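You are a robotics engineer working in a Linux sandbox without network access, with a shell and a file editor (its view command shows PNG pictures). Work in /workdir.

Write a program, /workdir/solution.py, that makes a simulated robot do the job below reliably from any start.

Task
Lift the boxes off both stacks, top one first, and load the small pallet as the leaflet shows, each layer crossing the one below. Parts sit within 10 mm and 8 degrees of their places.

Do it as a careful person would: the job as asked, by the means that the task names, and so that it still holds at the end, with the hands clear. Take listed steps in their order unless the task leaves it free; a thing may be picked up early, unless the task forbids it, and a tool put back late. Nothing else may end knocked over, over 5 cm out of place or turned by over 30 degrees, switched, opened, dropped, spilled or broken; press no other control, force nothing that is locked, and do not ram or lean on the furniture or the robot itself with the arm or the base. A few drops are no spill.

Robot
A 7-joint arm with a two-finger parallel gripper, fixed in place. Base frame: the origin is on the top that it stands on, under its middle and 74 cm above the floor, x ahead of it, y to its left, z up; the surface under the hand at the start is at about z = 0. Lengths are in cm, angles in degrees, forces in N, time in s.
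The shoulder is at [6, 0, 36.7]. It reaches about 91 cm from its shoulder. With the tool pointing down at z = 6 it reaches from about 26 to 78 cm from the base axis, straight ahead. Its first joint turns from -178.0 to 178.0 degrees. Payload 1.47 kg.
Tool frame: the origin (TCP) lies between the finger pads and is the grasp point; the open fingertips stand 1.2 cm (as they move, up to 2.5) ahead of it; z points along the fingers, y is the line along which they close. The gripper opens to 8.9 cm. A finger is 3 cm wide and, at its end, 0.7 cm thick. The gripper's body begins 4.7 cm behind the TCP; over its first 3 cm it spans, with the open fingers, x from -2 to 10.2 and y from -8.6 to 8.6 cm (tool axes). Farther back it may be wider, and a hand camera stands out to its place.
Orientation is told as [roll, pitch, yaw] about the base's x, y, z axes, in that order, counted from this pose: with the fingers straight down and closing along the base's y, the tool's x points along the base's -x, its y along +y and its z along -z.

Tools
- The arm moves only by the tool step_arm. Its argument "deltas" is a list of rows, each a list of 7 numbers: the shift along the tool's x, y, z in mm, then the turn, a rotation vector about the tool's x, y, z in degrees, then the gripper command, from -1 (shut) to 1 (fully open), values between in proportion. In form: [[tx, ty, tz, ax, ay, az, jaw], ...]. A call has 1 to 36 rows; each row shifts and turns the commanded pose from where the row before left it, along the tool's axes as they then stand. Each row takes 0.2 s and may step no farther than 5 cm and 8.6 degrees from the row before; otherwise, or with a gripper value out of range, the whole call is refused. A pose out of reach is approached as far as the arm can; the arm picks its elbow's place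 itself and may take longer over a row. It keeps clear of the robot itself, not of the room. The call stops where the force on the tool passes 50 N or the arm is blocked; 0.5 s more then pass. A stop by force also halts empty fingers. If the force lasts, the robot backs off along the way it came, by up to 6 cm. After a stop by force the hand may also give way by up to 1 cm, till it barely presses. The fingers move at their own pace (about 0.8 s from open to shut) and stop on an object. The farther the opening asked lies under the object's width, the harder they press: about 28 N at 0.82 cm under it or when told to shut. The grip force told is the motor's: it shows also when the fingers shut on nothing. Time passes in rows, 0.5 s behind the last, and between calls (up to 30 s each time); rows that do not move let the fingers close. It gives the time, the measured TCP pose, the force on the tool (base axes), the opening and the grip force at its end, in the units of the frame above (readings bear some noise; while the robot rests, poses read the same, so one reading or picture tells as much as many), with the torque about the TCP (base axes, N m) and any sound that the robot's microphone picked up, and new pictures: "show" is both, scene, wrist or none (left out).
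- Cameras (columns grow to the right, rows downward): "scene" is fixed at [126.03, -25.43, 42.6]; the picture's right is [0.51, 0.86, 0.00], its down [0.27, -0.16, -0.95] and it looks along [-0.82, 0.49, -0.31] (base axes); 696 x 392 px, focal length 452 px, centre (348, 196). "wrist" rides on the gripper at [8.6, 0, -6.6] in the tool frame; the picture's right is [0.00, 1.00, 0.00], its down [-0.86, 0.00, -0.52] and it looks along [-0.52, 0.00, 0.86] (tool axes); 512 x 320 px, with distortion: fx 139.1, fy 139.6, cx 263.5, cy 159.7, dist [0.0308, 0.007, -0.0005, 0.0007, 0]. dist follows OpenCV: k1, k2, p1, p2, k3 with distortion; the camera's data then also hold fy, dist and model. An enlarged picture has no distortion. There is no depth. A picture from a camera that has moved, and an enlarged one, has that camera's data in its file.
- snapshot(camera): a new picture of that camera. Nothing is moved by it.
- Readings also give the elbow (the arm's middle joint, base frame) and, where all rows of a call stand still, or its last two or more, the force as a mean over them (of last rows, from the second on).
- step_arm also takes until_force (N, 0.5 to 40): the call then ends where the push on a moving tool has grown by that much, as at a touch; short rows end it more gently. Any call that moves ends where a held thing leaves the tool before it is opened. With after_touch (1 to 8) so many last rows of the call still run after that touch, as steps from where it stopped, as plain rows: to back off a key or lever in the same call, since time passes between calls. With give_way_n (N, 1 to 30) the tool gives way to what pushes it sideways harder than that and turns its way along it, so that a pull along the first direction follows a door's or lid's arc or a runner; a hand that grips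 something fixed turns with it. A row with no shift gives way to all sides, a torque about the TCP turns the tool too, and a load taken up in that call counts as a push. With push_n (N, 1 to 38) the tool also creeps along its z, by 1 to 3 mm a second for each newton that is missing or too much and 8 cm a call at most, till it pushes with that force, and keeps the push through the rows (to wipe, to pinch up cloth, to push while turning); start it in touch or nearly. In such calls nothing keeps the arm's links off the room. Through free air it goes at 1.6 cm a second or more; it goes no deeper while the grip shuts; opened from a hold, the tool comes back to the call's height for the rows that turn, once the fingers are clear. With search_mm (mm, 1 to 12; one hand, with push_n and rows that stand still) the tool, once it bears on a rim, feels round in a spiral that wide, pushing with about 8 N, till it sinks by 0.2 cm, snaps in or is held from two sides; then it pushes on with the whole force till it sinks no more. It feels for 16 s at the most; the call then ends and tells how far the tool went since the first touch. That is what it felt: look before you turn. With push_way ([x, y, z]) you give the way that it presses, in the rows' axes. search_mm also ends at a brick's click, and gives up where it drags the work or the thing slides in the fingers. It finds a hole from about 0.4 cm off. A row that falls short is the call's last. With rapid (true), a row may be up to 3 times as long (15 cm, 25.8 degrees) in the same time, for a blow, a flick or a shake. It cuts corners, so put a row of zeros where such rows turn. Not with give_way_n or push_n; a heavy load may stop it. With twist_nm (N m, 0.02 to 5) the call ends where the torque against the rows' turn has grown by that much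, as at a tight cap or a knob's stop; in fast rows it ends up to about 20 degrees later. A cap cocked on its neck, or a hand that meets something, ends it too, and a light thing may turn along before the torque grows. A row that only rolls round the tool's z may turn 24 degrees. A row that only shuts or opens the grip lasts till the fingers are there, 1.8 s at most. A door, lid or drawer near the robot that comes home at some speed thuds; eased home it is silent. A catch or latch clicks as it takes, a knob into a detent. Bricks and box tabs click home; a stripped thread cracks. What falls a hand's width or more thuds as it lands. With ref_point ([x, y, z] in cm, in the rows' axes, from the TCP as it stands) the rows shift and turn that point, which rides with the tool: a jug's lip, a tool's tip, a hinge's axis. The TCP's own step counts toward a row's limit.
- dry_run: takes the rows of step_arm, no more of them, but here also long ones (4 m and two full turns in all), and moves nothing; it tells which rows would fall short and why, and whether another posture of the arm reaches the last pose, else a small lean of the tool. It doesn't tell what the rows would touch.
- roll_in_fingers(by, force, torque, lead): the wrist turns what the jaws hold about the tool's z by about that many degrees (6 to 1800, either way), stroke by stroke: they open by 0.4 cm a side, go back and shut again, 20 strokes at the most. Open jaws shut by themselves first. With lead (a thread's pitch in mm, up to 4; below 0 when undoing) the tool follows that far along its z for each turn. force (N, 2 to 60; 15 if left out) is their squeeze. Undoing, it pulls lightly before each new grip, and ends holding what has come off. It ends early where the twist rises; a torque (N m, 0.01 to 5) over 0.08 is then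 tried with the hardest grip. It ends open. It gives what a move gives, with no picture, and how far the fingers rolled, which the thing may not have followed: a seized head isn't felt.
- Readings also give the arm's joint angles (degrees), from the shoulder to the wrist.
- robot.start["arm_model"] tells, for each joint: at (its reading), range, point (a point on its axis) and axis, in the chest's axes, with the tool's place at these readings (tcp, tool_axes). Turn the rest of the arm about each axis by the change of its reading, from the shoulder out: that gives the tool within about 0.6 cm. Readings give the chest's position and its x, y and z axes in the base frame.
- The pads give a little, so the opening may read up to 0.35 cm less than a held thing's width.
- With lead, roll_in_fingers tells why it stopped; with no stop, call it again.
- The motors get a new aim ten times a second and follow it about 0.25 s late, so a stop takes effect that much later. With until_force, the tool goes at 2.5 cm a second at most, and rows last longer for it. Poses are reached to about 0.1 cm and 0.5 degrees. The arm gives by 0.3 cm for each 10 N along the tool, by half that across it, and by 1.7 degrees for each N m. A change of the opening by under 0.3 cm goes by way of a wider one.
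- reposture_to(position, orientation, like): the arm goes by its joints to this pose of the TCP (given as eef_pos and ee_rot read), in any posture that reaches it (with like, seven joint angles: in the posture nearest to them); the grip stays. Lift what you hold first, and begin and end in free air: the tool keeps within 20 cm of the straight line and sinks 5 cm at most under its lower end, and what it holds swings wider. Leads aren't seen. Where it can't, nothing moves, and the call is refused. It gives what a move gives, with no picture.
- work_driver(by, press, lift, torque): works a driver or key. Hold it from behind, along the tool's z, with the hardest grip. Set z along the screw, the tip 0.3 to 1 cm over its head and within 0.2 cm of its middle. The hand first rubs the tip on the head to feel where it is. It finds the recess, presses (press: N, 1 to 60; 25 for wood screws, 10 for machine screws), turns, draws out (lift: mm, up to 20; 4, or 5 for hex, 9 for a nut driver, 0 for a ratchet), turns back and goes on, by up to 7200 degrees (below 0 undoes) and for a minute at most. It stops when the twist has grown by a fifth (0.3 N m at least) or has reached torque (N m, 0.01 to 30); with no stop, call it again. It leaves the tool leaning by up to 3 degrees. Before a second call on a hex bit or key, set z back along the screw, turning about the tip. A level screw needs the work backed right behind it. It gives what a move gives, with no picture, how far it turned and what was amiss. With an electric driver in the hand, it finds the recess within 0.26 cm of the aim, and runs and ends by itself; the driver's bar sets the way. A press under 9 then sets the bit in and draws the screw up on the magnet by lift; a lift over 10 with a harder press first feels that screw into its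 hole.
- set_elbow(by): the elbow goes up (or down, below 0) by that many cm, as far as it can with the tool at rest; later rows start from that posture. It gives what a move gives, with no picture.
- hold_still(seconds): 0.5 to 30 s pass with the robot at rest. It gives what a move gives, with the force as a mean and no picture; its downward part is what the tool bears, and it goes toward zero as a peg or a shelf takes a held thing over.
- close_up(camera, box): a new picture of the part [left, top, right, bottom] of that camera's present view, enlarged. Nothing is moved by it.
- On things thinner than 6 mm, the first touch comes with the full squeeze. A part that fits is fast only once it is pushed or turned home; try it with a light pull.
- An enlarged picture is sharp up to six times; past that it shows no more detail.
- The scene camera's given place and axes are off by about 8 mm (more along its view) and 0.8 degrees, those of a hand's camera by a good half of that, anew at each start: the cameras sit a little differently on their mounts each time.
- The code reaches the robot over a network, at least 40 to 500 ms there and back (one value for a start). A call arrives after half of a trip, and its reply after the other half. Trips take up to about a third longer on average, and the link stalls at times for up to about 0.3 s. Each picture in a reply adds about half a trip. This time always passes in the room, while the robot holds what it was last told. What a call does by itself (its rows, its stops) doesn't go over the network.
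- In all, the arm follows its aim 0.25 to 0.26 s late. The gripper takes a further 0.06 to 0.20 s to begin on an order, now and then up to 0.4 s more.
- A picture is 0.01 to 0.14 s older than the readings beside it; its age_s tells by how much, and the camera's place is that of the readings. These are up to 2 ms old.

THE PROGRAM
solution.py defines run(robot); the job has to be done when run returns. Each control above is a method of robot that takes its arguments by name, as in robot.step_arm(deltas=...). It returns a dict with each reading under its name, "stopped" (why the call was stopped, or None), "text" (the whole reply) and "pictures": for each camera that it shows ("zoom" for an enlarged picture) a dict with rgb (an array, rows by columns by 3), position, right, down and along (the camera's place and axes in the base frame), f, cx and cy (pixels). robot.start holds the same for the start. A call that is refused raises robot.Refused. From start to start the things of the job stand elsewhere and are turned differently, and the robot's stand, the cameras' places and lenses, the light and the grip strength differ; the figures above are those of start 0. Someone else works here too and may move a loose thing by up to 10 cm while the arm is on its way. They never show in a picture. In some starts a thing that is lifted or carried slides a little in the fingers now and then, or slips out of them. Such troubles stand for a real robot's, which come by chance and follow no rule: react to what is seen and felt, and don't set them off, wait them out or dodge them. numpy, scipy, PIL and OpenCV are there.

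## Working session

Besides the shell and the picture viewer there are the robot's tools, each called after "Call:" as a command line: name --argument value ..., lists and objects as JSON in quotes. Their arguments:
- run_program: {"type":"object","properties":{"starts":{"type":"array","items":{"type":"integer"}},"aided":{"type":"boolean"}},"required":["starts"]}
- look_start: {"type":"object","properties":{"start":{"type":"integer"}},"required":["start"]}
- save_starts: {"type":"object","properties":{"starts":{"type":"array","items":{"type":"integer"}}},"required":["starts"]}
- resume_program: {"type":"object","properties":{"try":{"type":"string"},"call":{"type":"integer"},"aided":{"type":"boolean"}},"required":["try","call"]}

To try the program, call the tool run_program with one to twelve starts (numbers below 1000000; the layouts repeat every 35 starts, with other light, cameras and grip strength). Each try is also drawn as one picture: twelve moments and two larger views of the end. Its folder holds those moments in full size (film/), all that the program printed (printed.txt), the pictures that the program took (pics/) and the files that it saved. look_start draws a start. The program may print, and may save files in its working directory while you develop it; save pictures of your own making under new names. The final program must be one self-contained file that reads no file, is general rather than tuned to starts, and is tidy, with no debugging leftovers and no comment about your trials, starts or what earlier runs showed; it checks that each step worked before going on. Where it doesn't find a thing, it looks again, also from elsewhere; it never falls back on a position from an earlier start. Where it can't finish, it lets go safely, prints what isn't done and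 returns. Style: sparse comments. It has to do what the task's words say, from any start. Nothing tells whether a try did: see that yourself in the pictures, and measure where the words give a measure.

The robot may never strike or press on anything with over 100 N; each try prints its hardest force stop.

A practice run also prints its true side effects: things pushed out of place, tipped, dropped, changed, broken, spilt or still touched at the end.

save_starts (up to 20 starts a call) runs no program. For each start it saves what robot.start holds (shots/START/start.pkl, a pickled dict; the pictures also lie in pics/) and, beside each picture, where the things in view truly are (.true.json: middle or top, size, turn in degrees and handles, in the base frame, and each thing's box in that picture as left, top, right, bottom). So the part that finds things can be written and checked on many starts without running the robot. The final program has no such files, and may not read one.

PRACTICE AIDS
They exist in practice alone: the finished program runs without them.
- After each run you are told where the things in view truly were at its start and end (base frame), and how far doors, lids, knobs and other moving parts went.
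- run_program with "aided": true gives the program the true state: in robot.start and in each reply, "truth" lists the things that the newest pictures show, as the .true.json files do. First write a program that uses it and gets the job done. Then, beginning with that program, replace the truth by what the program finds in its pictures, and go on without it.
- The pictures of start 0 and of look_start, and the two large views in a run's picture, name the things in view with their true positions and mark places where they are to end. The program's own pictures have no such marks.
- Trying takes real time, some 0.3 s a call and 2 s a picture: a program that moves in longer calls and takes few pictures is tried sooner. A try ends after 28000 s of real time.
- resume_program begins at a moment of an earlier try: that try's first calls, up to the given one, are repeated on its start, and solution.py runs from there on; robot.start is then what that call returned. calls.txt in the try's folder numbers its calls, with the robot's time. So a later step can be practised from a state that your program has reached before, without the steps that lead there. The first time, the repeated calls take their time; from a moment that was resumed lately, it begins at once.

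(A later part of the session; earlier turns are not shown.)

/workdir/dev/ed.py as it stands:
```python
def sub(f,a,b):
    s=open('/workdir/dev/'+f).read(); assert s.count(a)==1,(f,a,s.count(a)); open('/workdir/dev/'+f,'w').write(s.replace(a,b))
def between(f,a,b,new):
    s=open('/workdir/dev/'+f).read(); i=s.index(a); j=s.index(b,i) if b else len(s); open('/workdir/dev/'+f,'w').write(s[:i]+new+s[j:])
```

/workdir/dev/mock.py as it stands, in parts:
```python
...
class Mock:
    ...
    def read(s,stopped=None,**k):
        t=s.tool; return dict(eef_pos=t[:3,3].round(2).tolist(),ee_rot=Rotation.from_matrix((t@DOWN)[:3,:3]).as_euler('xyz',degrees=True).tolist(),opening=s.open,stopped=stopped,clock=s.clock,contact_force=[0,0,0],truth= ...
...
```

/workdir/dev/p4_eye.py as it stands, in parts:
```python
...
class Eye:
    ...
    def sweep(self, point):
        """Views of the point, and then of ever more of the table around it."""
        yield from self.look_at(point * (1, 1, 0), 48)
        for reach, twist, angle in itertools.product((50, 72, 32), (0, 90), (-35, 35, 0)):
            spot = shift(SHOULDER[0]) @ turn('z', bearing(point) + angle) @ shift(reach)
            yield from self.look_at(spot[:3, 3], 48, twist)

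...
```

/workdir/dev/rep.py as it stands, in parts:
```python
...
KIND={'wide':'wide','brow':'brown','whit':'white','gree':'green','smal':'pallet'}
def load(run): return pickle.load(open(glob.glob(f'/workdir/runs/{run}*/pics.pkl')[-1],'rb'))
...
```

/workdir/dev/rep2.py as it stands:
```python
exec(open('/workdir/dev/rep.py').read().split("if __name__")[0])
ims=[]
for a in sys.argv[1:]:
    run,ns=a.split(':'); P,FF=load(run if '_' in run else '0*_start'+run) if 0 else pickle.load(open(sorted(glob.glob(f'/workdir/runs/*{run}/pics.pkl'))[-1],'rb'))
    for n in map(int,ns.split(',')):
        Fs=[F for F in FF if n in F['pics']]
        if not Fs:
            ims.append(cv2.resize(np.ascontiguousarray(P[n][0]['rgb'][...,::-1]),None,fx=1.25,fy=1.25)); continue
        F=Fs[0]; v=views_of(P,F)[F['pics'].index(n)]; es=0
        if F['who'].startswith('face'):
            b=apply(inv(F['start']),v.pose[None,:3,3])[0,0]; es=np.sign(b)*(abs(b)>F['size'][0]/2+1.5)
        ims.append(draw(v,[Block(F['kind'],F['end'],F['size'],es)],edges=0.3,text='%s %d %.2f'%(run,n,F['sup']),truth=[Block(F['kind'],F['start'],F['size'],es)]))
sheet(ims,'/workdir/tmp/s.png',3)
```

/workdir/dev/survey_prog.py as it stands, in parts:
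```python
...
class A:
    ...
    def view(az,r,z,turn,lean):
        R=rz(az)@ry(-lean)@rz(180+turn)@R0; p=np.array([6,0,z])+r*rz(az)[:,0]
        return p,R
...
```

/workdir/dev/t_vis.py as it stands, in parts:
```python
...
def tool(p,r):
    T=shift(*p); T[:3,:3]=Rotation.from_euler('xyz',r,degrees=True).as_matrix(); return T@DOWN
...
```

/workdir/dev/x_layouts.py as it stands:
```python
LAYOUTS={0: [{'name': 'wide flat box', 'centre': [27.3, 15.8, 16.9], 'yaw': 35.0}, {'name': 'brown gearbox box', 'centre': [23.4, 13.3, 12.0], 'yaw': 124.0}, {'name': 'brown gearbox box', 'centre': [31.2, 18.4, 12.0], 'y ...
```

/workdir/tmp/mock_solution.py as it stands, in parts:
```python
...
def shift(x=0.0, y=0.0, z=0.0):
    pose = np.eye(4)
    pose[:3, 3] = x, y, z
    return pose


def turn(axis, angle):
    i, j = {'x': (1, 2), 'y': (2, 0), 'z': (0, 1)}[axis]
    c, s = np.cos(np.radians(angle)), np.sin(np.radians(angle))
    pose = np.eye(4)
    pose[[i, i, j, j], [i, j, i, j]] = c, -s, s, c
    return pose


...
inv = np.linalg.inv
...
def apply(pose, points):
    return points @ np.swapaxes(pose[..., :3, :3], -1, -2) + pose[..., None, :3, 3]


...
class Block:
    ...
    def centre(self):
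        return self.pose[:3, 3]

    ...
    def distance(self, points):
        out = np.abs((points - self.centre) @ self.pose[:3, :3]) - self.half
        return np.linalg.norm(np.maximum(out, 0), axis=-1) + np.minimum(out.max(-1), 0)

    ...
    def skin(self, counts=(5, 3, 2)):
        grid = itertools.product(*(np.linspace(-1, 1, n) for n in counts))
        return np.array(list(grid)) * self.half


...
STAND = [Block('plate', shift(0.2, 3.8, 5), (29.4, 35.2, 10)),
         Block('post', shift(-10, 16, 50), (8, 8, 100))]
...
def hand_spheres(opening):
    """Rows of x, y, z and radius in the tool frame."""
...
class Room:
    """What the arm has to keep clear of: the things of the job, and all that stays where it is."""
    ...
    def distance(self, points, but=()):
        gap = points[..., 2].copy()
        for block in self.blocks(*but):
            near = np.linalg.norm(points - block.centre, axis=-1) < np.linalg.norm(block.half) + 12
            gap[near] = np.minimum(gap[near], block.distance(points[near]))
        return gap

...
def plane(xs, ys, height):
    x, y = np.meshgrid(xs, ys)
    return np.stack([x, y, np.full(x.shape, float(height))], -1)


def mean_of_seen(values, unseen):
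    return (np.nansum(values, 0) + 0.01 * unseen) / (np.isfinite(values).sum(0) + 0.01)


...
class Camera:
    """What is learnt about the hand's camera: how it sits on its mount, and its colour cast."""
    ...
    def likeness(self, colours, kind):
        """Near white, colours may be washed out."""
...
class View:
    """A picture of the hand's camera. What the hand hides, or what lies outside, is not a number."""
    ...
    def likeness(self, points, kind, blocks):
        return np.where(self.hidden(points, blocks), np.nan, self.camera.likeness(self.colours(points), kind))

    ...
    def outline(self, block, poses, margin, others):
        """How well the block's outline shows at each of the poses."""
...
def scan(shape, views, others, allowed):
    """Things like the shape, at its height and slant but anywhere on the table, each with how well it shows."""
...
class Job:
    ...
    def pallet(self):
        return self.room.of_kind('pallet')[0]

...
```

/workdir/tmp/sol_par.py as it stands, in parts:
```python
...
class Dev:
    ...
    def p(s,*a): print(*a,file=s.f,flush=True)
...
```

View /workdir/runs/024_start164/film.png

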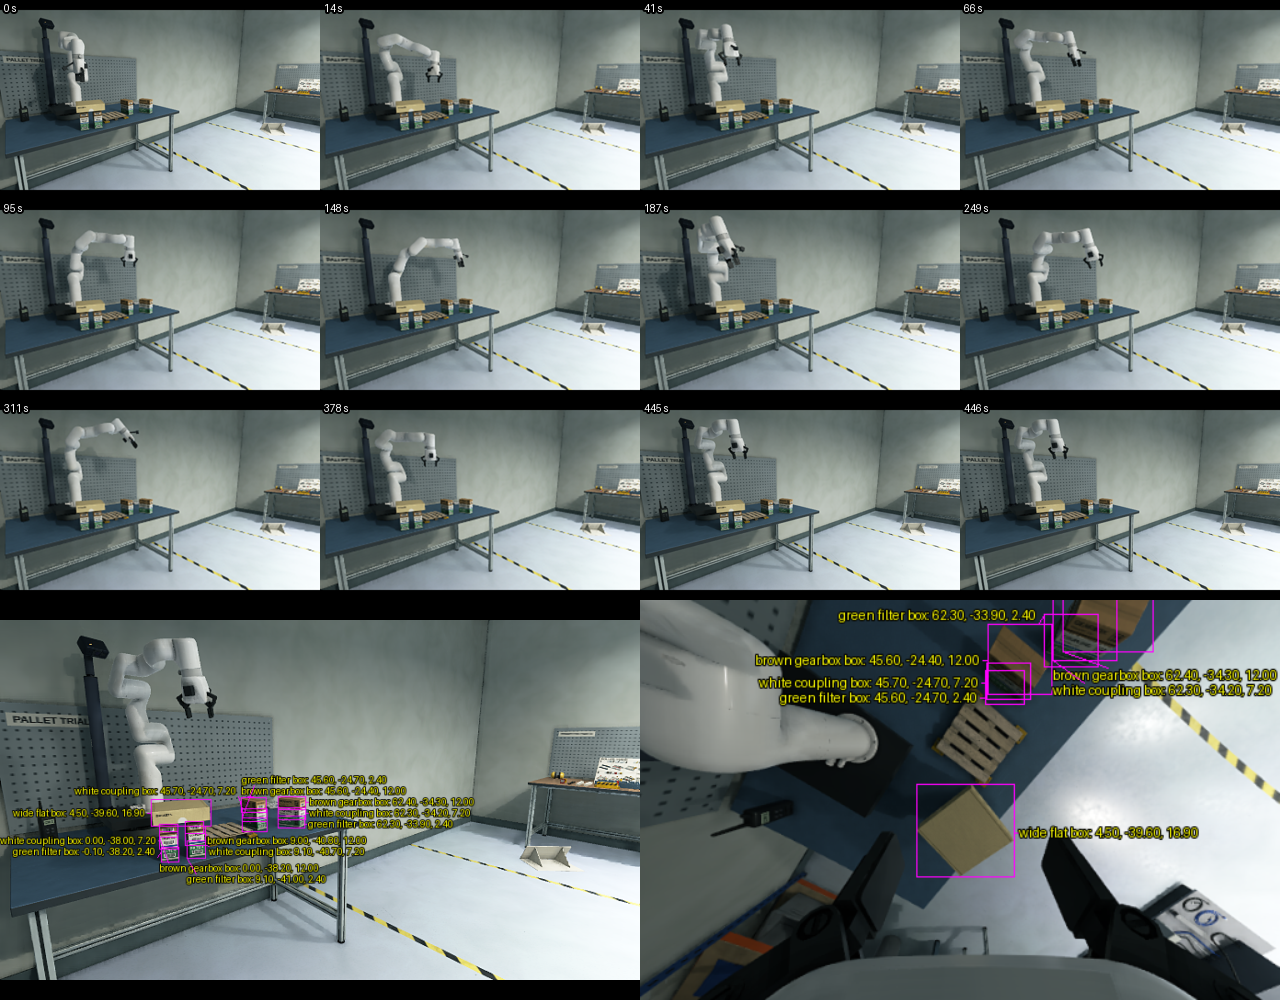

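```bash
cd /workdir; python3 - <<'E'
import glob,json,pickle,numpy as np
exec(open('dev/x_layouts.py').read())
for k,T in enumerate(LAYOUTS) if isinstance(LAYOUTS,list) else LAYOUTS.items():
    L=[t for t in T if 'leaflet' in t['name']]; P=[t for t in T if t['name'].startswith('small')][0]
    c,s=np.cos(np.radians(P['yaw'])),np.sin(np.radians(P['yaw'])); R=np.array([[c,s],[-s,c]])
    print(k,'base',(R@-np.array(P['centre'][:2])).round(),'leaflet',[((R@(np.array(l['centre'][:2])-P['centre'][:2])).round(),l['centre'][2],round(l['yaw']-P['yaw'])) for l in L])
E
ls shots | tr '\n' ' '; grep -c "scan<map_table" runs/02[1-4]*/log.txt | tr '\n' ' '; grep -h "scan<map_table" runs/02[1-4]*/log.txt | awk '{print $4,$5,$6,$7,$8,$9,$10,$11,$12,$13}' | head -40
```

```text
0 base [-52. -12.] leaflet [(array([18., 37.]), 13.3, -10)]
1 base [-32.  28.] leaflet [(array([21., 31.]), 13.3, 4)]
2 base [ 48. -12.] leaflet [(array([17., 36.]), 13.3, 353)]
3 base [-32.  28.] leaflet [(array([14., 26.]), 13.3, 9)]
4 base [-32.  28.] leaflet []
5 base [-32.  28.] leaflet []
6 base [-57.  -7.] leaflet []
7 base [-27.  18.] leaflet []
8 base [-37.  23.] leaflet [(array([10., 38.]), 13.3, 7)]
9 base [-27.  33.] leaflet [(array([31., 34.]), 13.3, -2)]
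10 base [-32.  28.] leaflet [(array([23., 32.]), 13.3, 5)]
11 base [-47.  -7.] leaflet []
12 base [-27.  28.] leaflet []
13 base [-42.  18.] leaflet [(array([10., 26.]), 13.3, -3)]
14 base [-32.  28.] leaflet []
15 base [-27.  28.] leaflet [(array([19., 29.]), 13.3, -1)]
16 base [-37.  23.] leaflet [(array([17., 37.]), 13.3, -18)]
17 base [-52. -12.] leaflet []
18 base [-32.  28.] leaflet [(array([16., 30.]), 13.3, -19)]
19 base [-52. -12.] leaflet []
20 base [-32.  28.] leaflet [(array([23., 28.]), 13.3, 1)]
21 base [-32.  28.] leaflet []
22 base [-52. -12.] leaflet []
23 base [-52. -12.] leaflet [(array([19., 33.]), 13.3, 20)]
24 base [-27.  28.] leaflet []
25 base [-42.  18.] leaflet [(array([12., 32.]), 13.3, -5)]
26 base [-32.  28.] leaflet [(array([19., 28.]), 13.3, 17)]
27 base [-47.  -7.] leaflet [(array([16., 34.]), 13.3, -7)]
28 base [-57.  13.] leaflet []
29 base [-52. -12.] leaflet [(array([18., 31.]), 13.3, -11)]
30 base [-32.  28.] leaflet []
31 base [-32.  28.] leaflet []
32 base [-52.  -2.] leaflet []
33 base [-52. -12.] leaflet []
34 base [-52. -12.] leaflet []
0 1 10 11 12 13 14 15 16 17 18 19 2 20 21 22 23 24 25 26 27 28 29 3 30 31 32 33 34 4 5 6 7 8 9 runs/021_start140/log.txt:1 runs/021_start142/log.txt:1 runs/021_start146/log.txt:1 runs/021_start147/log.txt:1 runs/021_start148/log.txt:1 runs/021_start149/log.txt:1 runs/021_start150/log.txt:1 runs/021_start151/log.txt:1 runs/021_start152/log.txt:1 runs/021_start153/log.txt:1 runs/022_start142/log.txt:1 runs/022_start147/log.txt:2 runs/022_start148/log.txt:1 runs/022_start150/log.txt:1 runs/022_start154/log.txt:1 runs/022_start157/log.txt:1 runs/022_start158/log.txt:1 runs/023_start142/log.txt:1 runs/023_start147/log.txt:2 runs/023_start148/log.txt:1 runs/023_start150/log.txt:1 runs/023_start154/log.txt:1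 runs/023_start157/log.txt:1 runs/023_start158/log.txt:1 runs/023_start159/log.txt:1 runs/024_start160/log.txt:1 runs/024_start161/log.txt:1 runs/024_start163/log.txt:1 runs/024_start164/log.txt:0 runs/024_start165/log.txt:1 runs/024_start166/log.txt:1 runs/024_start167/log.txt:1 runs/024_start170/log.txt:1 runs/024_start171/log.txt:1 runs/024_start172/log.txt:1 pic [0, 1, 2, 3, 4, 5] sup 0.98 moved
pic [0, 1, 2, 3, 4, 5] sup 0.88 moved
pic [0, 1, 2, 3, 4, 5] sup 0.97 moved
pic [0, 1, 2, 3, 4, 5] sup 0.83 moved
pic [0, 1, 2, 3, 4, 5] sup 0.90 moved
pic [0, 1, 2, 3, 4, 5] sup 0.97 moved
pic [0, 1, 2, 3, 4, 5] sup 0.87 moved
pic [0, 1, 2, 3, 4, 5] sup 0.97 moved
pic [0, 1, 2, 3, 4, 5] sup 1.00 moved
pic [0, 1, 2, 3, 4, 5] sup 0.86 moved
pic [0, 1, 2, 3, 4, 5] sup 0.89 moved
pic [0, 1, 2, 3, 4, 5] sup 0.68 moved
pic [0, 1, 2, 3, 4, 5] sup 0.50 moved
pic [0, 1, 2, 3, 4, 5] sup 0.80 moved
pic [0, 1, 2, 3, 4, 5] sup 0.84 moved
pic [0, 1, 2, 3, 4, 5] sup 0.67 moved
pic [0, 1, 2, 3, 4, 5] sup 0.70 moved
pic [0, 1, 2, 3, 4, 5] sup 0.67 moved
pic [0, 1, 2, 3, 4, 5] sup 0.87 moved
pic [0, 1, 2, 3, 4, 5] sup 0.78 moved
pic [0, 1, 2, 3, 4, 5] sup 0.52 moved
pic [0, 1, 2, 3, 4, 5] sup 0.74 moved
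pic [0, 1, 2, 3, 4, 5] sup 0.79 moved
pic [0, 1, 2, 3, 4, 5] sup 0.69 moved
pic [0, 1, 2, 3, 4, 5] sup 0.70 moved
pic [0, 1, 2, 3, 4, 5] sup 0.76 moved
pic [0, 1, 2, 3, 4, 5] sup 0.67 moved
pic [0, 1, 2, 3, 4, 5] sup 0.88 moved
pic [0, 1, 2, 3, 4, 5] sup 0.87 moved
pic [0, 1, 2, 3, 4, 5] sup 0.80 moved
pic [0, 1, 2, 3, 4, 5] sup 0.78 moved
pic [0, 1, 2, 3, 4, 5] sup 0.99 moved
pic [0, 1, 2, 3, 4, 5] sup 0.75 moved
pic [0, 1, 2, 3, 4, 5] sup 0.76 moved
pic [0, 1, 2, 3, 4, 5] sup 0.81 moved
pic [0, 1, 2, 3, 4, 5] sup 0.65 moved
```

Call:
look_start --start 24

```text
clock: 0.0
eef_pos: [40.78, -21.9, 37.28]
ee_rot: [0.0, 0.0, 0.0]
contact_force: [-0.3, -0.6, 0.0]
wrist_torque: [-0.02, -0.03, -0.02]
opening: 8.87
grip_force: 0.0
joint angles: [-54.8, -13.7, 20.5, 122.8, 5.1, 70.1, 143.5]
elbow: [6.42, 2.68, 66.27]
chest position: [-0.0, -0.01, 36.69]
chest axes: [[1.0, 0.0, 0.0], [0.0, 1.0, 0.0], [0.0, 0.0, 1.0]]
pictures: runs/025_start24/pics/000_scene.png, runs/025_start24/pics/000_wrist.png
```

View /workdir/runs/025_start24/pics/000_scene.png

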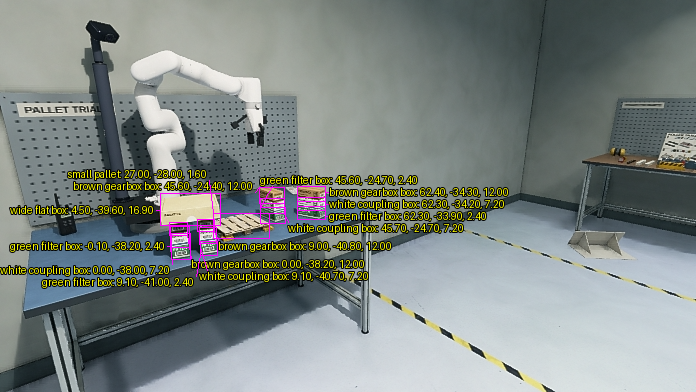

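```bash
cd /workdir; python3 - <<'E'
from PIL import Image, ImageDraw
import glob
S=Image.new('RGB',(7*280,5*158))
for k in range(35):
    f=glob.glob(f'shots/{k}/pics/*scene.png')[0]
    im=Image.open(f).convert('RGB').resize((280,158)); ImageDraw.Draw(im).text((3,3),str(k),fill='red'); S.paste(im,(280*(k%7),158*(k//7)))
S.save('tmp/s.png')
E
```

```text
(no output)
```

View /workdir/tmp/s.png

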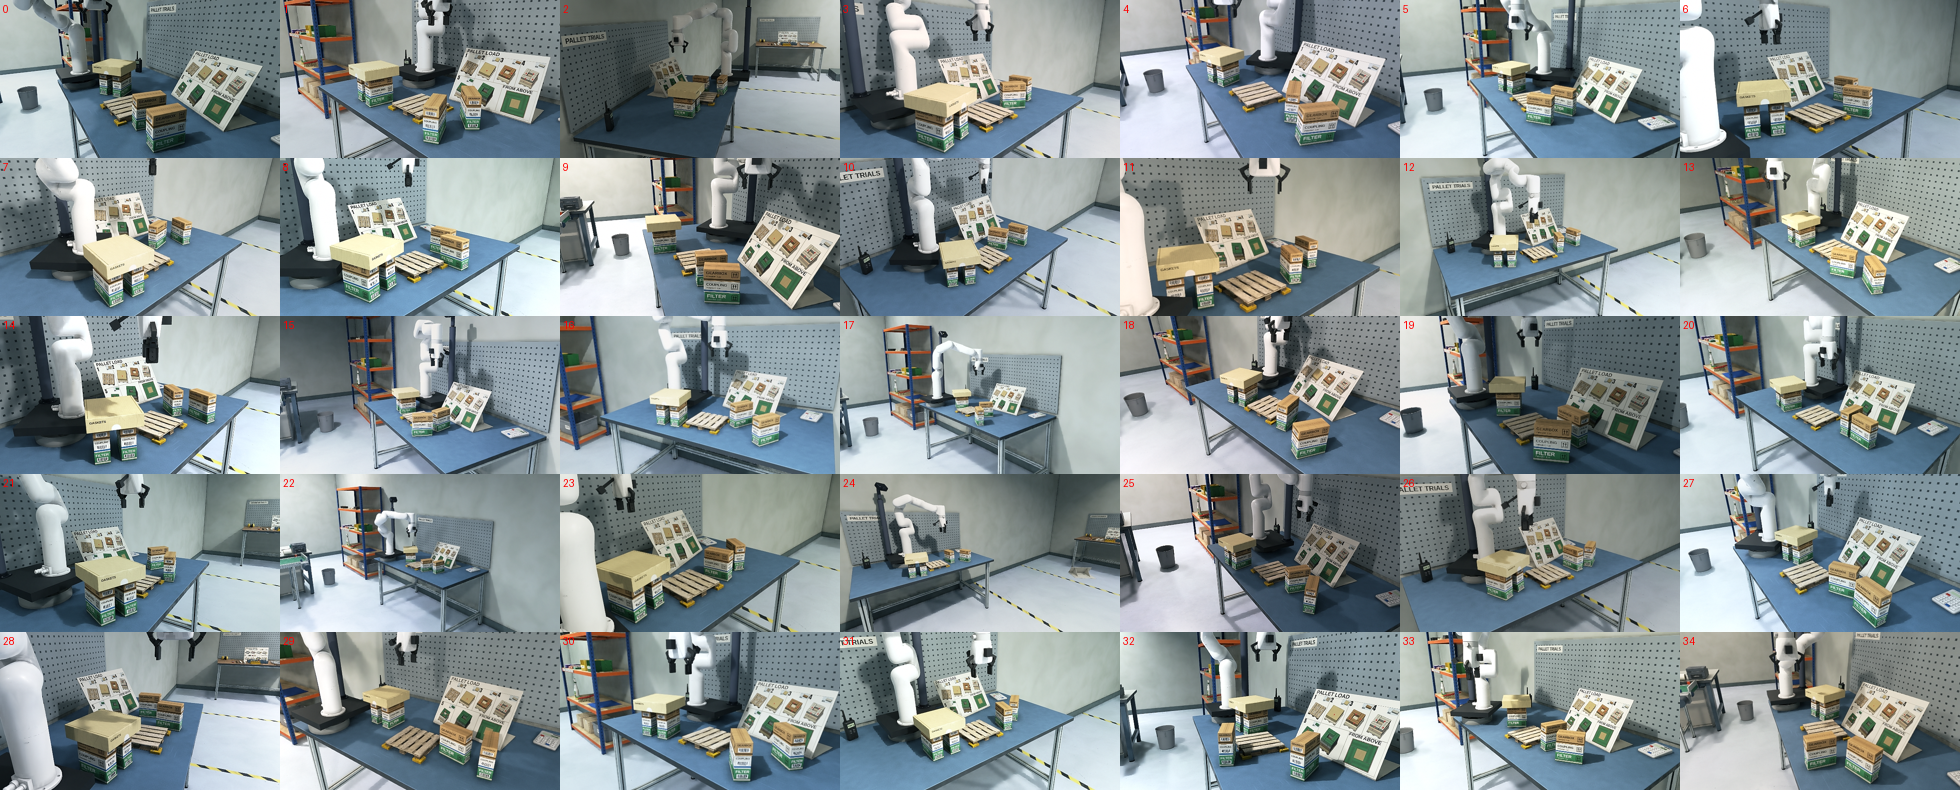

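```bash
cd /workdir/dev; python3 - <<'E'
from ed import *
between('p4_eye.py','    def map_table','    def columns_under','''    def find_leaflet(self, pallet):
        """A list with the leaflet, or with nothing if it doesn't stand on the table."""
        sheet, more = Block('leaflet', shift(z=13.3) @ turn('x', 60)), self.sweep(pallet.centre)
        for least in (self.SURE, self.SURE, 0.55, 0.5):
            found = scan(sheet, self.views, STAND, lambda points: pallet.distance(points) < 50)
            if found and found[0][0] > least:
                return [found[0][1]]
            self.views += itertools.islice(more, 2)
        return []

    def map_table(self, pallet):
        """Finds the table's outline. The pallet lies square to it near the front, and a wall stands at the back."""
        leaflets, frame = self.find_leaflet(pallet), shift(z=-pallet.centre[2]) @ pallet.pose
        grid = plane(np.arange(-110, 110), np.arange(-110, 110), 0)
        blue = np.any([view.likeness(apply(frame, grid), 'table', STAND) > 0.6 for view in self.views], 0)
        patches = ndimage.label(ndimage.binary_opening(blue, np.ones((3, 3))))[0]
        top = grid[patches == np.bincount(patches[patches > 0]).argmax()]
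        self.room.bare = apply(frame, top)
        if top[:, 1].mean() < 0:
            frame, top = frame @ turn('z', 180), -top
        behind = [apply(inv(frame), leaflet.centre[None])[0] + (0, 15, 0) for leaflet in leaflets]
        low, high = top.min(0), np.vstack([top, *behind]).max(0)
        self.room.table = Block('table', frame @ shift(*(low + high) / 2), high - low + (10, 0, 200))
        self.room.fixtures += [*leaflets, Block('wall', frame @ shift(0, high[1] + 5), (240, 10, 130))]

''')
E
cat > t_map.py <<'E'
exec(open('/workdir/dev/rep.py').read().split("if __name__")[0])
for path in sorted(sum((glob.glob(f'/workdir/runs/{a}*/pics.pkl') for a in sys.argv[2:]),[]))[int(sys.argv[1])::2]:
    P,FF=pickle.load(open(path,'rb')); F0=FF[-1]
    room=Room(); eye=Eye(None,room); eye.camera.mount,eye.camera.cast=F0['mount'],F0['cast']
    eye.views=[View(p[0],eye.camera,p[1],p[2]) for p in P[:6]]; eye.sweep=lambda p:iter([View(p[0],eye.camera,p[1],p[2]) for p in P[6:14]])
    pal=Block('pallet',FF[3]['end']); t=time.time(); eye.map_table(pal)
    fr=shift(z=-1.55)@pal.pose; w=room.fixtures[-1]; loc=apply(inv(w.pose),pal.centre[None])[0]; top=apply(inv(w.pose),room.bare)-loc
    print(path[14:-9],len(eye.views),'wall %.0f'%(-loc[1]-5),'mean y %.0f'%top[:,1].mean(),'range',top[:,:2].min(0).round(),top[:,:2].max(0).round(),'leaflet',[(apply(inv(w.pose),l.centre[None])[0]-loc).round()[:2] for l in room.fixtures[2:-1]],'%.0fs'%(time.time()-t))
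E
export OMP_NUM_THREADS=1; python3 t_map.py 0 021 023 024 > ../tmp/a.txt 2>&1 & python3 t_map.py 1 021 023 024 > ../tmp/b.txt 2>&1; wait; sort ../tmp/a.txt ../tmp/b.txt
```

```text
021_start140 6 wall 56 mean y 16 range [-70. -23.] [68. 56.] leaflet [array([18., 36.])] 12s
021_start142 6 wall 55 mean y 15 range [-71. -24.] [68. 55.] leaflet [array([18., 34.])] 14s
021_start146 6 wall 56 mean y 14 range [-70. -24.] [68. 56.] leaflet [array([18., 34.])] 11s
021_start147 6 wall 56 mean y 2 range [-71. -24.] [68. 56.] leaflet [array([16., 36.])] 13s
021_start148 6 wall 56 mean y 7 range [-72. -23.] [67. 56.] leaflet [array([11., 37.])] 12s
021_start149 6 wall 57 mean y 7 range [-72. -23.] [67. 57.] leaflet [array([25., 28.])] 13s
021_start150 6 wall 56 mean y 4 range [-71. -23.] [68. 56.] leaflet [array([23., 31.])] 15s
021_start151 6 wall 56 mean y 14 range [-71. -23.] [67. 56.] leaflet [array([16., 34.])] 14s
021_start152 6 wall 55 mean y 1 range [-71. -24.] [68. 55.] leaflet [array([23., 32.])] 13s
021_start153 6 wall 56 mean y 15 range [-49. -23.] [68. 56.] leaflet [array([10., 24.])] 11s
023_start142 6 wall 55 mean y 15 range [-71. -24.] [68. 55.] leaflet [array([18., 34.])] 13s
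023_start147 6 wall 56 mean y 3 range [-71. -24.] [68. 56.] leaflet [array([16., 36.])] 14s
023_start148 6 wall 56 mean y 7 range [-72. -23.] [67. 56.] leaflet [array([11., 37.])] 15s
023_start150 6 wall 56 mean y 4 range [-71. -23.] [68. 56.] leaflet [array([23., 31.])] 16s
023_start154 6 wall 55 mean y 1 range [-71. -23.] [68. 55.] leaflet [array([20., 33.])] 14s
023_start157 6 wall 56 mean y 16 range [-72. -23.] [67. 56.] leaflet [array([19., 36.])] 10s
023_start158 6 wall 56 mean y 9 range [-71. -23.] [68. 56.] leaflet [array([16., 29.])] 14s
023_start159 6 wall 56 mean y 17 range [-71. -23.] [68. 56.] leaflet [array([19., 31.])] 11s
024_start160 6 wall 44 mean y 1 range [-72. -23.] [68. 44.] leaflet [array([23., 26.])] 7s
024_start161 6 wall 56 mean y 8 range [-71. -24.] [68. 56.] leaflet [array([16., 33.])] 12s
024_start163 6 wall 56 mean y 18 range [-71. -23.] [67. 56.] leaflet [array([19., 32.])] 11s
024_start164 14 wall 57 mean y 15 range [-71. -24.] [69. 57.] leaflet [] 60s
024_start165 6 wall 56 mean y 2 range [-110.  -45.] [79. 56.] leaflet [array([12., 30.])] 9s
024_start166 6 wall 55 mean y 1 range [-71. -23.] [68. 55.] leaflet [array([20., 26.])] 13s
024_start167 6 wall 56 mean y 15 range [-71. -23.] [68. 56.] leaflet [array([16., 33.])] 12s
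024_start170 6 wall 55 mean y 8 range [-72. -23.] [67. 55.] leaflet [array([21., 26.])] 11s
024_start171 6 wall 55 mean y 6 range [-72. -24.] [68. 55.] leaflet [array([15., 34.])] 13s
024_start172 6 wall 56 mean y 17 range [-54. -23.] [68. 56.] leaflet [array([23., 31.])] 9s
```

```bash
cd /workdir/dev; cat > ../tmp/t2.py <<'E'
exec(open('/workdir/dev/rep.py').read().split("if __name__")[0])
ims=[]
for path in sorted(sum((glob.glob(f'/workdir/runs/{a}*/pics.pkl') for a in sys.argv[1:]),[])):
    P,FF=pickle.load(open(path,'rb')); F0=FF[-1]
    cam=Camera(); cam.mount,cam.cast=F0['mount'],F0['cast']
    views=[View(p[0],cam,p[1],p[2]) for p in P[:6]]
    pal=Block('pallet',FF[3]['end']); frame=shift(z=-1.55)@pal.pose
    grid = plane(np.arange(-110, 110), np.arange(-110, 110), 0)
    L=np.array([v.likeness(apply(frame,grid),'table',STAND) for v in views])
    a=(L>0.6).any(0); share=mean_of_seen(np.where(np.isnan(L),np.nan,L>0.6),0)
    im=np.stack([a*255,share*255,(share>0.4)*255],-1).astype(np.uint8); cv2.putText(im,path[14:-9][-3:],(3,15),0,0.5,(255,255,255),1); ims.append(im)
while len(ims)%7: ims.append(0*ims[0])
cv2.imwrite('/workdir/tmp/s.png',np.vstack([np.hstack(ims[i:i+7]) for i in range(0,len(ims),7)]))
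E
python3 ../tmp/t2.py 021 023 024
```

```text
(no output)
```

View /workdir/tmp/s.png

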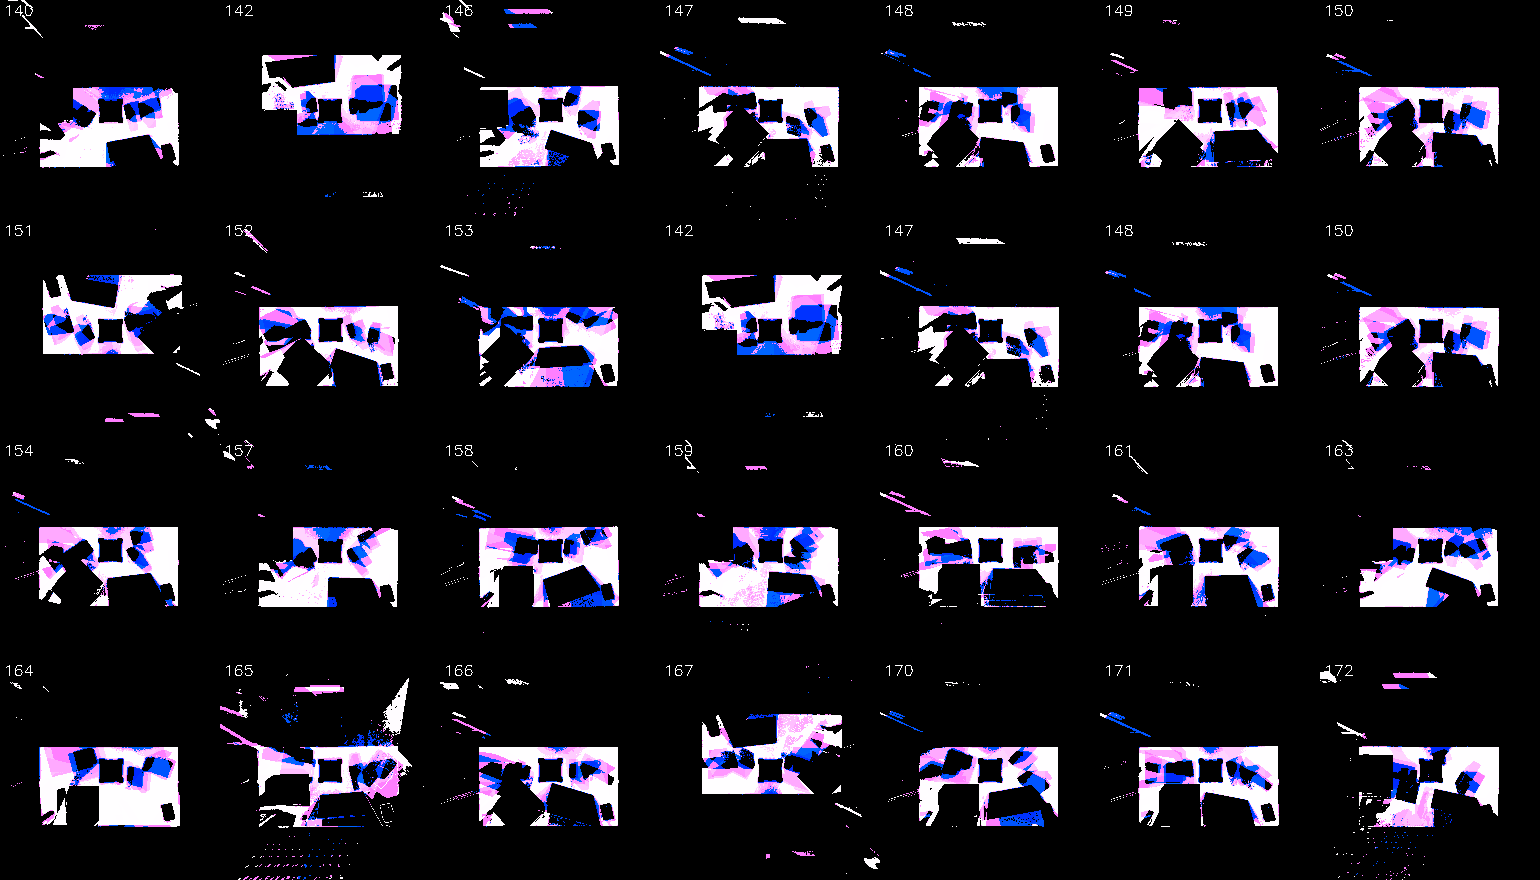

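```bash
cd /workdir/dev; python3 - <<'E'
from ed import *
between('p4_eye.py','        if top[:, 1].mean() < 0:','        self.room.table =','''        back = apply(inv(frame), leaflets[0].centre[None])[0, 1] if leaflets else (top.min(0) + top.max(0))[1] / 2
        if back < 0:
            frame, top = frame @ turn('z', 180), -top
        low, high = top.min(0), np.maximum(top.max(0), (0, abs(back) + 15, 0))
''')
E
cd ../runs; f(){ echo "== $1"; awk -v a=$2 -v b=$3 '$1>=a && $1<=b' 024_start$1/log.txt | grep -v "scan<" | cut -c1-${4:-175}; }; f 167 270 375 | grep -v "sup 0.[0-6]"; f 171 430 600 | grep -v "sup 0.[0-6]";  f 172 372 440 | grep -v "sup 0.[0-6]"; grep END 024_start165/log.txt | cut -c1-150
```

```text
== 167
272     confirm<carry_carton white pic [43] sup 0.99 moved [-0.1   0.08  0.  ] [ 0.  0. -0.] | err 0.09 [-0.09  0.01 -0.  ] yaw -0.1 tilt 0/0
276 carry_carton green [ 69.21 -52.4    2.4 ] o0 R0 p30 -> [50.57 11.39] q [-34  49  -5  75  -8  28  20]
277     confirm<carry_carton green pic [44] sup 0.98 moved [ 0.39 -0.01  0.  ] [0. 0. 1.] | err 0.13 [-0.13  0.    0.  ] yaw -0.1 tilt 0/0
282       stop: stopped in row 6: the force on the tool changed by as much as was aske [67.89, -50.75, 5.21] goal [ 68.28 -51.27   3.47] F [-0.4, -0.4, 0.0] o 7.95 
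282 !! TROUBLE a move ended short (stopped in row 6: the force on the tool changed by as much as was asked; the commanded pose now lies on the row's line, as far along as the 
282 let_go 
286 recover 
290     confirm<check green pic [45, 46] sup 0.96 moved [ 0.   -0.05  0.  ] [ 0.  0. -0.] | err 0.10 [-0.09  0.04  0.  ] yaw -0.1 tilt 0/0
294 carry_carton white [31.15 -9.85  7.2 ] o1.8 R0 p15 -> [ 40.77 -35.23] q [ -5 -23   2 158 -16  52 -54]
296     confirm<carry_carton white pic [47] sup 0.98 moved [ 0.18 -0.03  0.  ] [0. 0. 1.] | err 0.11 [-0.04 -0.1   0.  ] yaw -0.5 tilt 0/0
307     face<feel_carton white pic [48] sup 0.77 moved [ 0.21 -0.04  0.98] [-0.  1. -0.] | err 0.18 [0.07 0.12 0.12] yaw -0.3 tilt 1/1
307     face<feel_carton white pic [48] sup 0.75 moved [ 0.22 -0.04  0.17] [-0.  0. -0.] | err 0.18 [0.07 0.12 0.11] yaw -0.3 tilt 0/1
307     face<feel_carton white pic [48] sup 0.73 moved [ 2.22 -0.04  0.17] [-0.  0.  0.] | err 0.18 [0.07 0.12 0.11] yaw -0.3 tilt 0/1
307     face<feel_carton white pic [48] sup 0.75 moved [-1.78 -0.04  0.18] [-0.  0.  0.] | err 0.19 [0.08 0.12 0.12] yaw -0.3 tilt 0/1
310     face<feel_carton white pic [49] sup 0.90 moved [0.21 0.06 0.93] [-0.  1. -0.] | err 0.21 [0.07 0.11 0.17] yaw 0.1 tilt 1/1
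310     face<feel_carton white pic [49] sup 0.87 moved [0.24 0.06 0.12] [-0.  0. -0.] | err 0.23 [0.1  0.13 0.16] yaw 0.1 tilt 1/1
322 !! TROUBLE the carton did not get to its place | raise Trouble('the carton did not get to its place') [43.89, -32.06, 24.42] o 7.94 F [0.0, 0.0, -0.3] 
322 let_go 
326 recover 
330     confirm<check white pic [51, 52] sup 1.00 moved [ 0.09 -0.02  0.  ] [0. 0. 0.] | err 0.11 [-0.05  0.02  0.1 ] yaw 0.4 tilt 0/0
330 inspect 
337     confirm<inspect white pic [53, 54] sup 0.99 moved [-0.09 -0.06  0.  ] [0. 0. 0.] | err 0.18 [-0.12 -0.09  0.1 ] yaw -0.1 tilt 0/0
341 carry_carton green [ 69.01 -52.06   2.4 ] o0 R0 p30 -> [50.55 11.47] q [-33  48  -7  77  -5  26  18]
342     confirm<carry_carton green pic [55] sup 0.98 moved [-0.02  0.03  0.  ] [ 0.  0. -0.] | err 0.10 [-0.1  0.   0. ] yaw -0.2 tilt 0/0
347       stop: stopped in row 6: the force on the tool changed by as much as was aske [67.72, -50.92, 5.21] goal [ 68.31 -51.27   3.47] F [0.5, 0.3, 0.3] o 7.97 
347 !! TROUBLE a move ended short (stopped in row 6: the force on the tool changed by as much as was asked; the commanded pose now lies on the row's line, as far along as the 
347 let_go 
351 recover 
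356     confirm<check green pic [56, 57] sup 0.97 moved [ 0.02 -0.02  0.  ] [0. 0. 0.] | err 0.10 [-0.1   0.02  0.  ] yaw -0.2 tilt 0/0
357 carry_carton white [ 58.09 -38.94   7.2 ] o-1.8 R0 p-0 -> [ 31.22 -30.92] q [-36  46  -1  68   0  66 -19]
359     confirm<carry_carton white pic [58] sup 0.99 moved [-0.41  0.06  0.  ] [0. 0. 0.] | err 0.15 [-0.14 -0.03  0.  ] yaw 0.2 tilt 0/0
370     face<feel_carton white pic [59] sup 0.71 moved [-0.06  0.05  0.93] [ 0. -0.  0.] | err 0.13 [-0.05  0.    0.12] yaw 0.0 tilt 0/0
370     face<feel_carton white pic [59] sup 0.71 moved [-0.07  0.05  0.13] [ 0. -0.  0.] | err 0.13 [-0.05  0.    0.12] yaw 0.0 tilt 0/0
370     face<feel_carton white pic [59] sup 0.71 moved [1.93 0.05 0.13] [-0. -0.  0.] | err 0.13 [-0.04  0.    0.12] yaw 0.0 tilt 0/0
374     face<feel_carton white pic [60] sup 0.80 moved [-0.02  0.05  0.88] [-0. -0. -0.] | err 0.12 [-0.05 -0.03  0.1 ] yaw 0.0 tilt 0/0
374     face<feel_carton white pic [60] sup 0.80 moved [-0.02  0.05  0.08] [-0. -0. -0.] | err 0.12 [-0.05 -0.03  0.1 ] yaw 0.0 tilt 0/0
== 171
433 carry_carton green [25.28 66.87  2.4 ] o0 R0 p-0 -> [21.29 29.05] q [ 73  55   3  45  -2  80 -54]
435     confirm<carry_carton green pic [62] sup 0.98 moved [ 0.39 -0.12  0.  ] [0. 0. 1.] | err 0.14 [0.13 0.05 0.  ] yaw 0.1 tilt 0/0
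442 !! TROUBLE the fingers did not get the carton | raise Trouble('the fingers did not get the carton') [25.15, 67.24, 3.73] o 0.0 F [0.8, -0.1, -0.3] 
442 let_go 
448 recover 
470     hunt green pic [65, 66, 67, 68, 69] span 26 score 0.77 [33.58 70.78  2.59] up [ 0.03 -0.    1.  ] err 0.26 [-0.02  0.18  0.19] yaw 1.3 tilt 1/0
501     hunt green pic [70, 71, 72, 73, 74] span 4 score 0.85 [33.59 70.77  2.52] up [0.01 0.   1.  ] err 0.21 [-0.01  0.17  0.12] yaw 0.1 tilt 1/0
501     confirm<enter green pic [70, 71, 72, 73, 74] sup 0.96 moved [ 0.12 -0.01  0.  ] [0. 0. 0.] | err 0.08 [0.05 0.06 0.  ] yaw 0.2 tilt 0/0
501 inspect 
520     confirm<inspect green pic [75, 76] sup 0.98 moved [-0.    0.05  0.  ] [0. 0. 0.] | err 0.13 [0.03 0.07 0.1 ] yaw 0.6 tilt 0/0
525 carry_carton green [33.65 70.66  2.4 ] o3 R0 p15 -> [34.78 35.17] q [ 58  54   6  50   8  69 -63]
527     confirm<carry_carton green pic [77] sup 0.97 moved [0.01 0.04 0.  ] [ 0.  0. -0.] | err 0.12 [0.09 0.08 0.  ] yaw 0.1 tilt 0/0
540     face<feel_carton green pic [78] sup 0.77 moved [-0.38  0.08  0.53] [-0.  8. -0.] | err 0.49 [-0.09  0.39 -0.29] yaw -0.1 tilt 8/0
540     face<feel_carton green pic [78] sup 0.77 moved [-0.22  0.13  0.15] [-0.  1.  0.] | err 0.30 [0.04 0.27 0.13] yaw -0.1 tilt 1/0
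540     face<feel_carton green pic [78] sup 0.77 moved [ 1.62  0.08 -0.27] [-0.  8.  0.] | err 0.49 [-0.09  0.38 -0.29] yaw -0.1 tilt 8/0
558     confirm<carry_carton green pic [80] sup 0.99 moved [-0.15  0.05  0.  ] [ 0.  0. -0.] | err 0.16 [0.04 0.12 0.1 ] yaw -0.0 tilt 0/0
562 carry_carton green [31.12 11.18  2.4 ] o3 R0 p-0 -> [21.29 29.05] q [ 20 -29   1 155   1  54  24]
564     confirm<carry_carton green pic [81] sup 0.95 moved [-0.    0.17  0.  ] [ 0.  0. -0.] | err 0.09 [-0.08  0.05  0.  ] yaw 0.2 tilt 0/0
577     face<feel_carton green pic [82] sup 0.85 moved [0.21 0.05 0.96] [-0.  0. -0.] | err 0.20 [0.12 0.01 0.17] yaw -0.6 tilt 0/0
577     face<feel_carton green pic [82] sup 0.85 moved [0.22 0.05 0.17] [0. 0. 0.] | err 0.21 [0.12 0.01 0.18] yaw -0.6 tilt 0/0
577     face<feel_carton green pic [82] sup 0.85 moved [-1.78  0.05  0.17] [0. 0. 0.] | err 0.21 [0.13 0.01 0.17] yaw -0.6 tilt 0/0
582     face<feel_carton green pic [83] sup 0.79 moved [ 0.31 -0.06  1.02] [-0.  0.  0.] | err 0.29 [0.1  0.21 0.16] yaw -0.2 tilt 0/0
582     face<feel_carton green pic [83] sup 0.79 moved [ 0.32 -0.06  0.22] [ 0.  0. -0.] | err 0.29 [0.1  0.22 0.16] yaw -0.2 tilt 0/0
595     confirm<carry_carton green pic [84] sup 0.97 moved [ 0.25 -0.08  0.  ] [0. 0. 0.] | err 0.16 [0.07 0.1  0.1 ] yaw 0.4 tilt 0/0
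598 carry_carton green [30.81  1.86  2.4 ] o-3 R0 p15 -> [31.1  25.36] q [  3 -28   0 152   1  71   4]
600     confirm<carry_carton green pic [85] sup 0.94 moved [-0.07 -0.1   0.  ] [ 0.  0. -1.] | err 0.08 [-0.06  0.06  0.  ] yaw -0.3 tilt 0/0
== 172
372     confirm<carry_carton green pic [61] sup 0.81 moved [-0.17 -0.09  0.  ] [ 0.  0. -0.] | err 0.18 [ 0.01 -0.15  0.1 ] yaw -0.4 tilt 0/0
372     confirm<carry_carton green pic [61] sup 0.71 moved [-1.74 -0.    0.  ] [0. 0. 0.] | err 1.12 [0.02 1.11 0.1 ] yaw -0.3 tilt 0/0
375 carry_carton green [ 59.81 -14.58   2.4 ] o-1.8 R0 p-15 -> [49.05  8.71] q [-15  44  -2  61   3  89   4]
377     confirm<carry_carton green pic [62] sup 0.97 moved [-0.24 -0.13  0.  ] [0. 0. 1.] | err 0.06 [-0.01  0.06  0.  ] yaw -0.2 tilt 0/0
383 !! TROUBLE the fingers did not get the carton | raise Trouble('the fingers did not get the carton') [62.38, -15.3, 3.66] o 0.02 F [0.8, 0.1, 0.1] 
383 let_go 
388 recover 
405     hunt green pic [65, 66, 67, 68, 69] span 26 score 0.81 [ 52.39 -16.84   2.52] up [0.01 0.03 1.  ] err 0.20 [-0.01  0.16  0.12] yaw 0.1 tilt 2/0
432     hunt green pic [70, 71, 72, 73, 74] span 4 score 0.85 [ 52.43 -16.92   2.57] up [-0.03 -0.01  1.  ] err 0.19 [0.03 0.08 0.17] yaw -0.5 tilt 2/0
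432     confirm<enter green pic [70, 71, 72, 73, 74] sup 0.95 moved [ 0.05 -0.07  0.  ] [0. 0. 0.] | err 0.06 [ 0.06 -0.    0.  ] yaw -0.5 tilt 0/0
432 inspect 
513 END cpu 39 pics 76 [] mount [ 0.15 -0.01  0.38] [-0.11  0.14  0.42] cast [0.06 0.04] [('leaflet', array([-12.13,  53.8 ,  13.3 ]), array([42. , 30
```

```bash
cd /workdir; cat > tmp/t2.py <<'E'
exec(open('/workdir/dev/rep.py').read().split("if __name__")[0])
for run,n,stop,op in (('024*167',44,[67.89, -50.75, 5.21],8),('024*167',55,[67.72, -50.92, 5.21],8),('023*158',44,[15.01, -33.11, 11.39],8.9)):
    P,FF=pickle.load(open(glob.glob(f'/workdir/runs/{run}/pics.pkl')[-1],'rb'))
    F=[F for F in FF if F['pics']==[n]][0]; tool=P[n][1].copy(); tool[:3,3]=stop
    h=hand_spheres(op); print(run,n,'tool axes x',tool[:3,0],'z',tool[:3,2])
    for t in P[n][3]+P[n-1][3]:
        if t['name'][:4] in KIND:
            b=Block(KIND[t['name'][:4]],shift(*t['centre'])@turn('z',t['yaw'])); d=b.distance(apply(tool,h[:,:3]))-h[:,3]
            if d.min()<3:
                s=apply(b.pose,b.skin((27,12,10))); loc=apply(inv(tool),s); near=loc[np.linalg.norm(loc-h[d.argmin(),:3],axis=1).argmin()]
                print('  ',t['name'],t['centre'],'gap %.2f'%d.min(),'sphere',h[d.argmin()],'nearest pt',near)
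E
python3 tmp/t2.py; cd dev; python3 rep2.py 167:44 158:44; ls ../runs/024_start167/film
```

```text
024*167 44 tool axes x [ 0.54 -0.68  0.5 ] z [ 0.31 -0.39 -0.87]
   white coupling box [58.5, -38.9, 7.2] gap 1.86 sphere [ -1.1  -3.  -10.3   2.9] nearest pt [-5.09 -1.73 -8.03]
   green filter box [69.1, -52.1, 2.4] gap 1.10 sphere [ 1.15 -4.33  1.21  0.33] nearest pt [ 1.31 -2.9   1.23]
   white coupling box [58.5, -38.9, 7.2] gap 1.86 sphere [ -1.1  -3.  -10.3   2.9] nearest pt [-5.09 -1.73 -8.03]
   green filter box [69.1, -52.1, 2.4] gap 1.10 sphere [ 1.15 -4.33  1.21  0.33] nearest pt [ 1.31 -2.9   1.23]
024*167 55 tool axes x [ 0.56 -0.66  0.5 ] z [ 0.32 -0.38 -0.87]
   white coupling box [58.6, -39.0, 7.2] gap 1.66 sphere [ -1.1  -3.  -10.3   2.9] nearest pt [-4.71 -1.76 -7.81]
   green filter box [69.1, -52.1, 2.4] gap 0.90 sphere [-1.15 -4.33 -0.26  0.33] nearest pt [-1.25 -3.1  -0.25]
   white coupling box [58.6, -39.0, 7.2] gap 1.66 sphere [ -1.1  -3.  -10.3   2.9] nearest pt [-4.71 -1.76 -7.81]
   green filter box [69.1, -52.1, 2.4] gap 0.90 sphere [-1.15 -4.33 -0.26  0.33] nearest pt [-1.25 -3.1  -0.25]
023*158 44 tool axes x [ 0.24 -0.94 -0.25] z [ 0.18  0.3  -0.94]
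   brown gearbox box [25.1, -31.1, 10.5] gap 1.71 sphere [ 0.55 -5.1  -0.2   0.62] nearest pt [ 0.92 -7.41  0.05]
   white coupling box [6.6, -33.6, 7.2] gap 0.20 sphere [ 0.55  5.1  -0.2   0.62] nearest pt [0.92 5.78 0.17]
   white coupling box [15.9, -31.7, 7.2] gap 1.73 sphere [ 1.15 -4.78  0.87  0.33] nearest pt [ 1.41 -3.43  2.42]
   brown gearbox box [25.1, -31.1, 10.5] gap 1.71 sphere [ 0.55 -5.1  -0.2   0.62] nearest pt [ 0.92 -7.41  0.05]
   white coupling box [6.6, -33.6, 7.2] gap 0.20 sphere [ 0.55  5.1  -0.2   0.62] nearest pt [0.92 5.78 0.17]
   white coupling box [15.9, -31.7, 7.2] gap 1.73 sphere [ 1.15 -4.78  0.87  0.33] nearest pt [ 1.41 -3.43  2.42]
00_0s.png
01_28s.png
02_75s.png
03_99s.png
04_126s.png
05_158s.png
06_215s.png
07_270s.png
08_335s.png
09_423s.png
10_553s.png
11_610s.png
```

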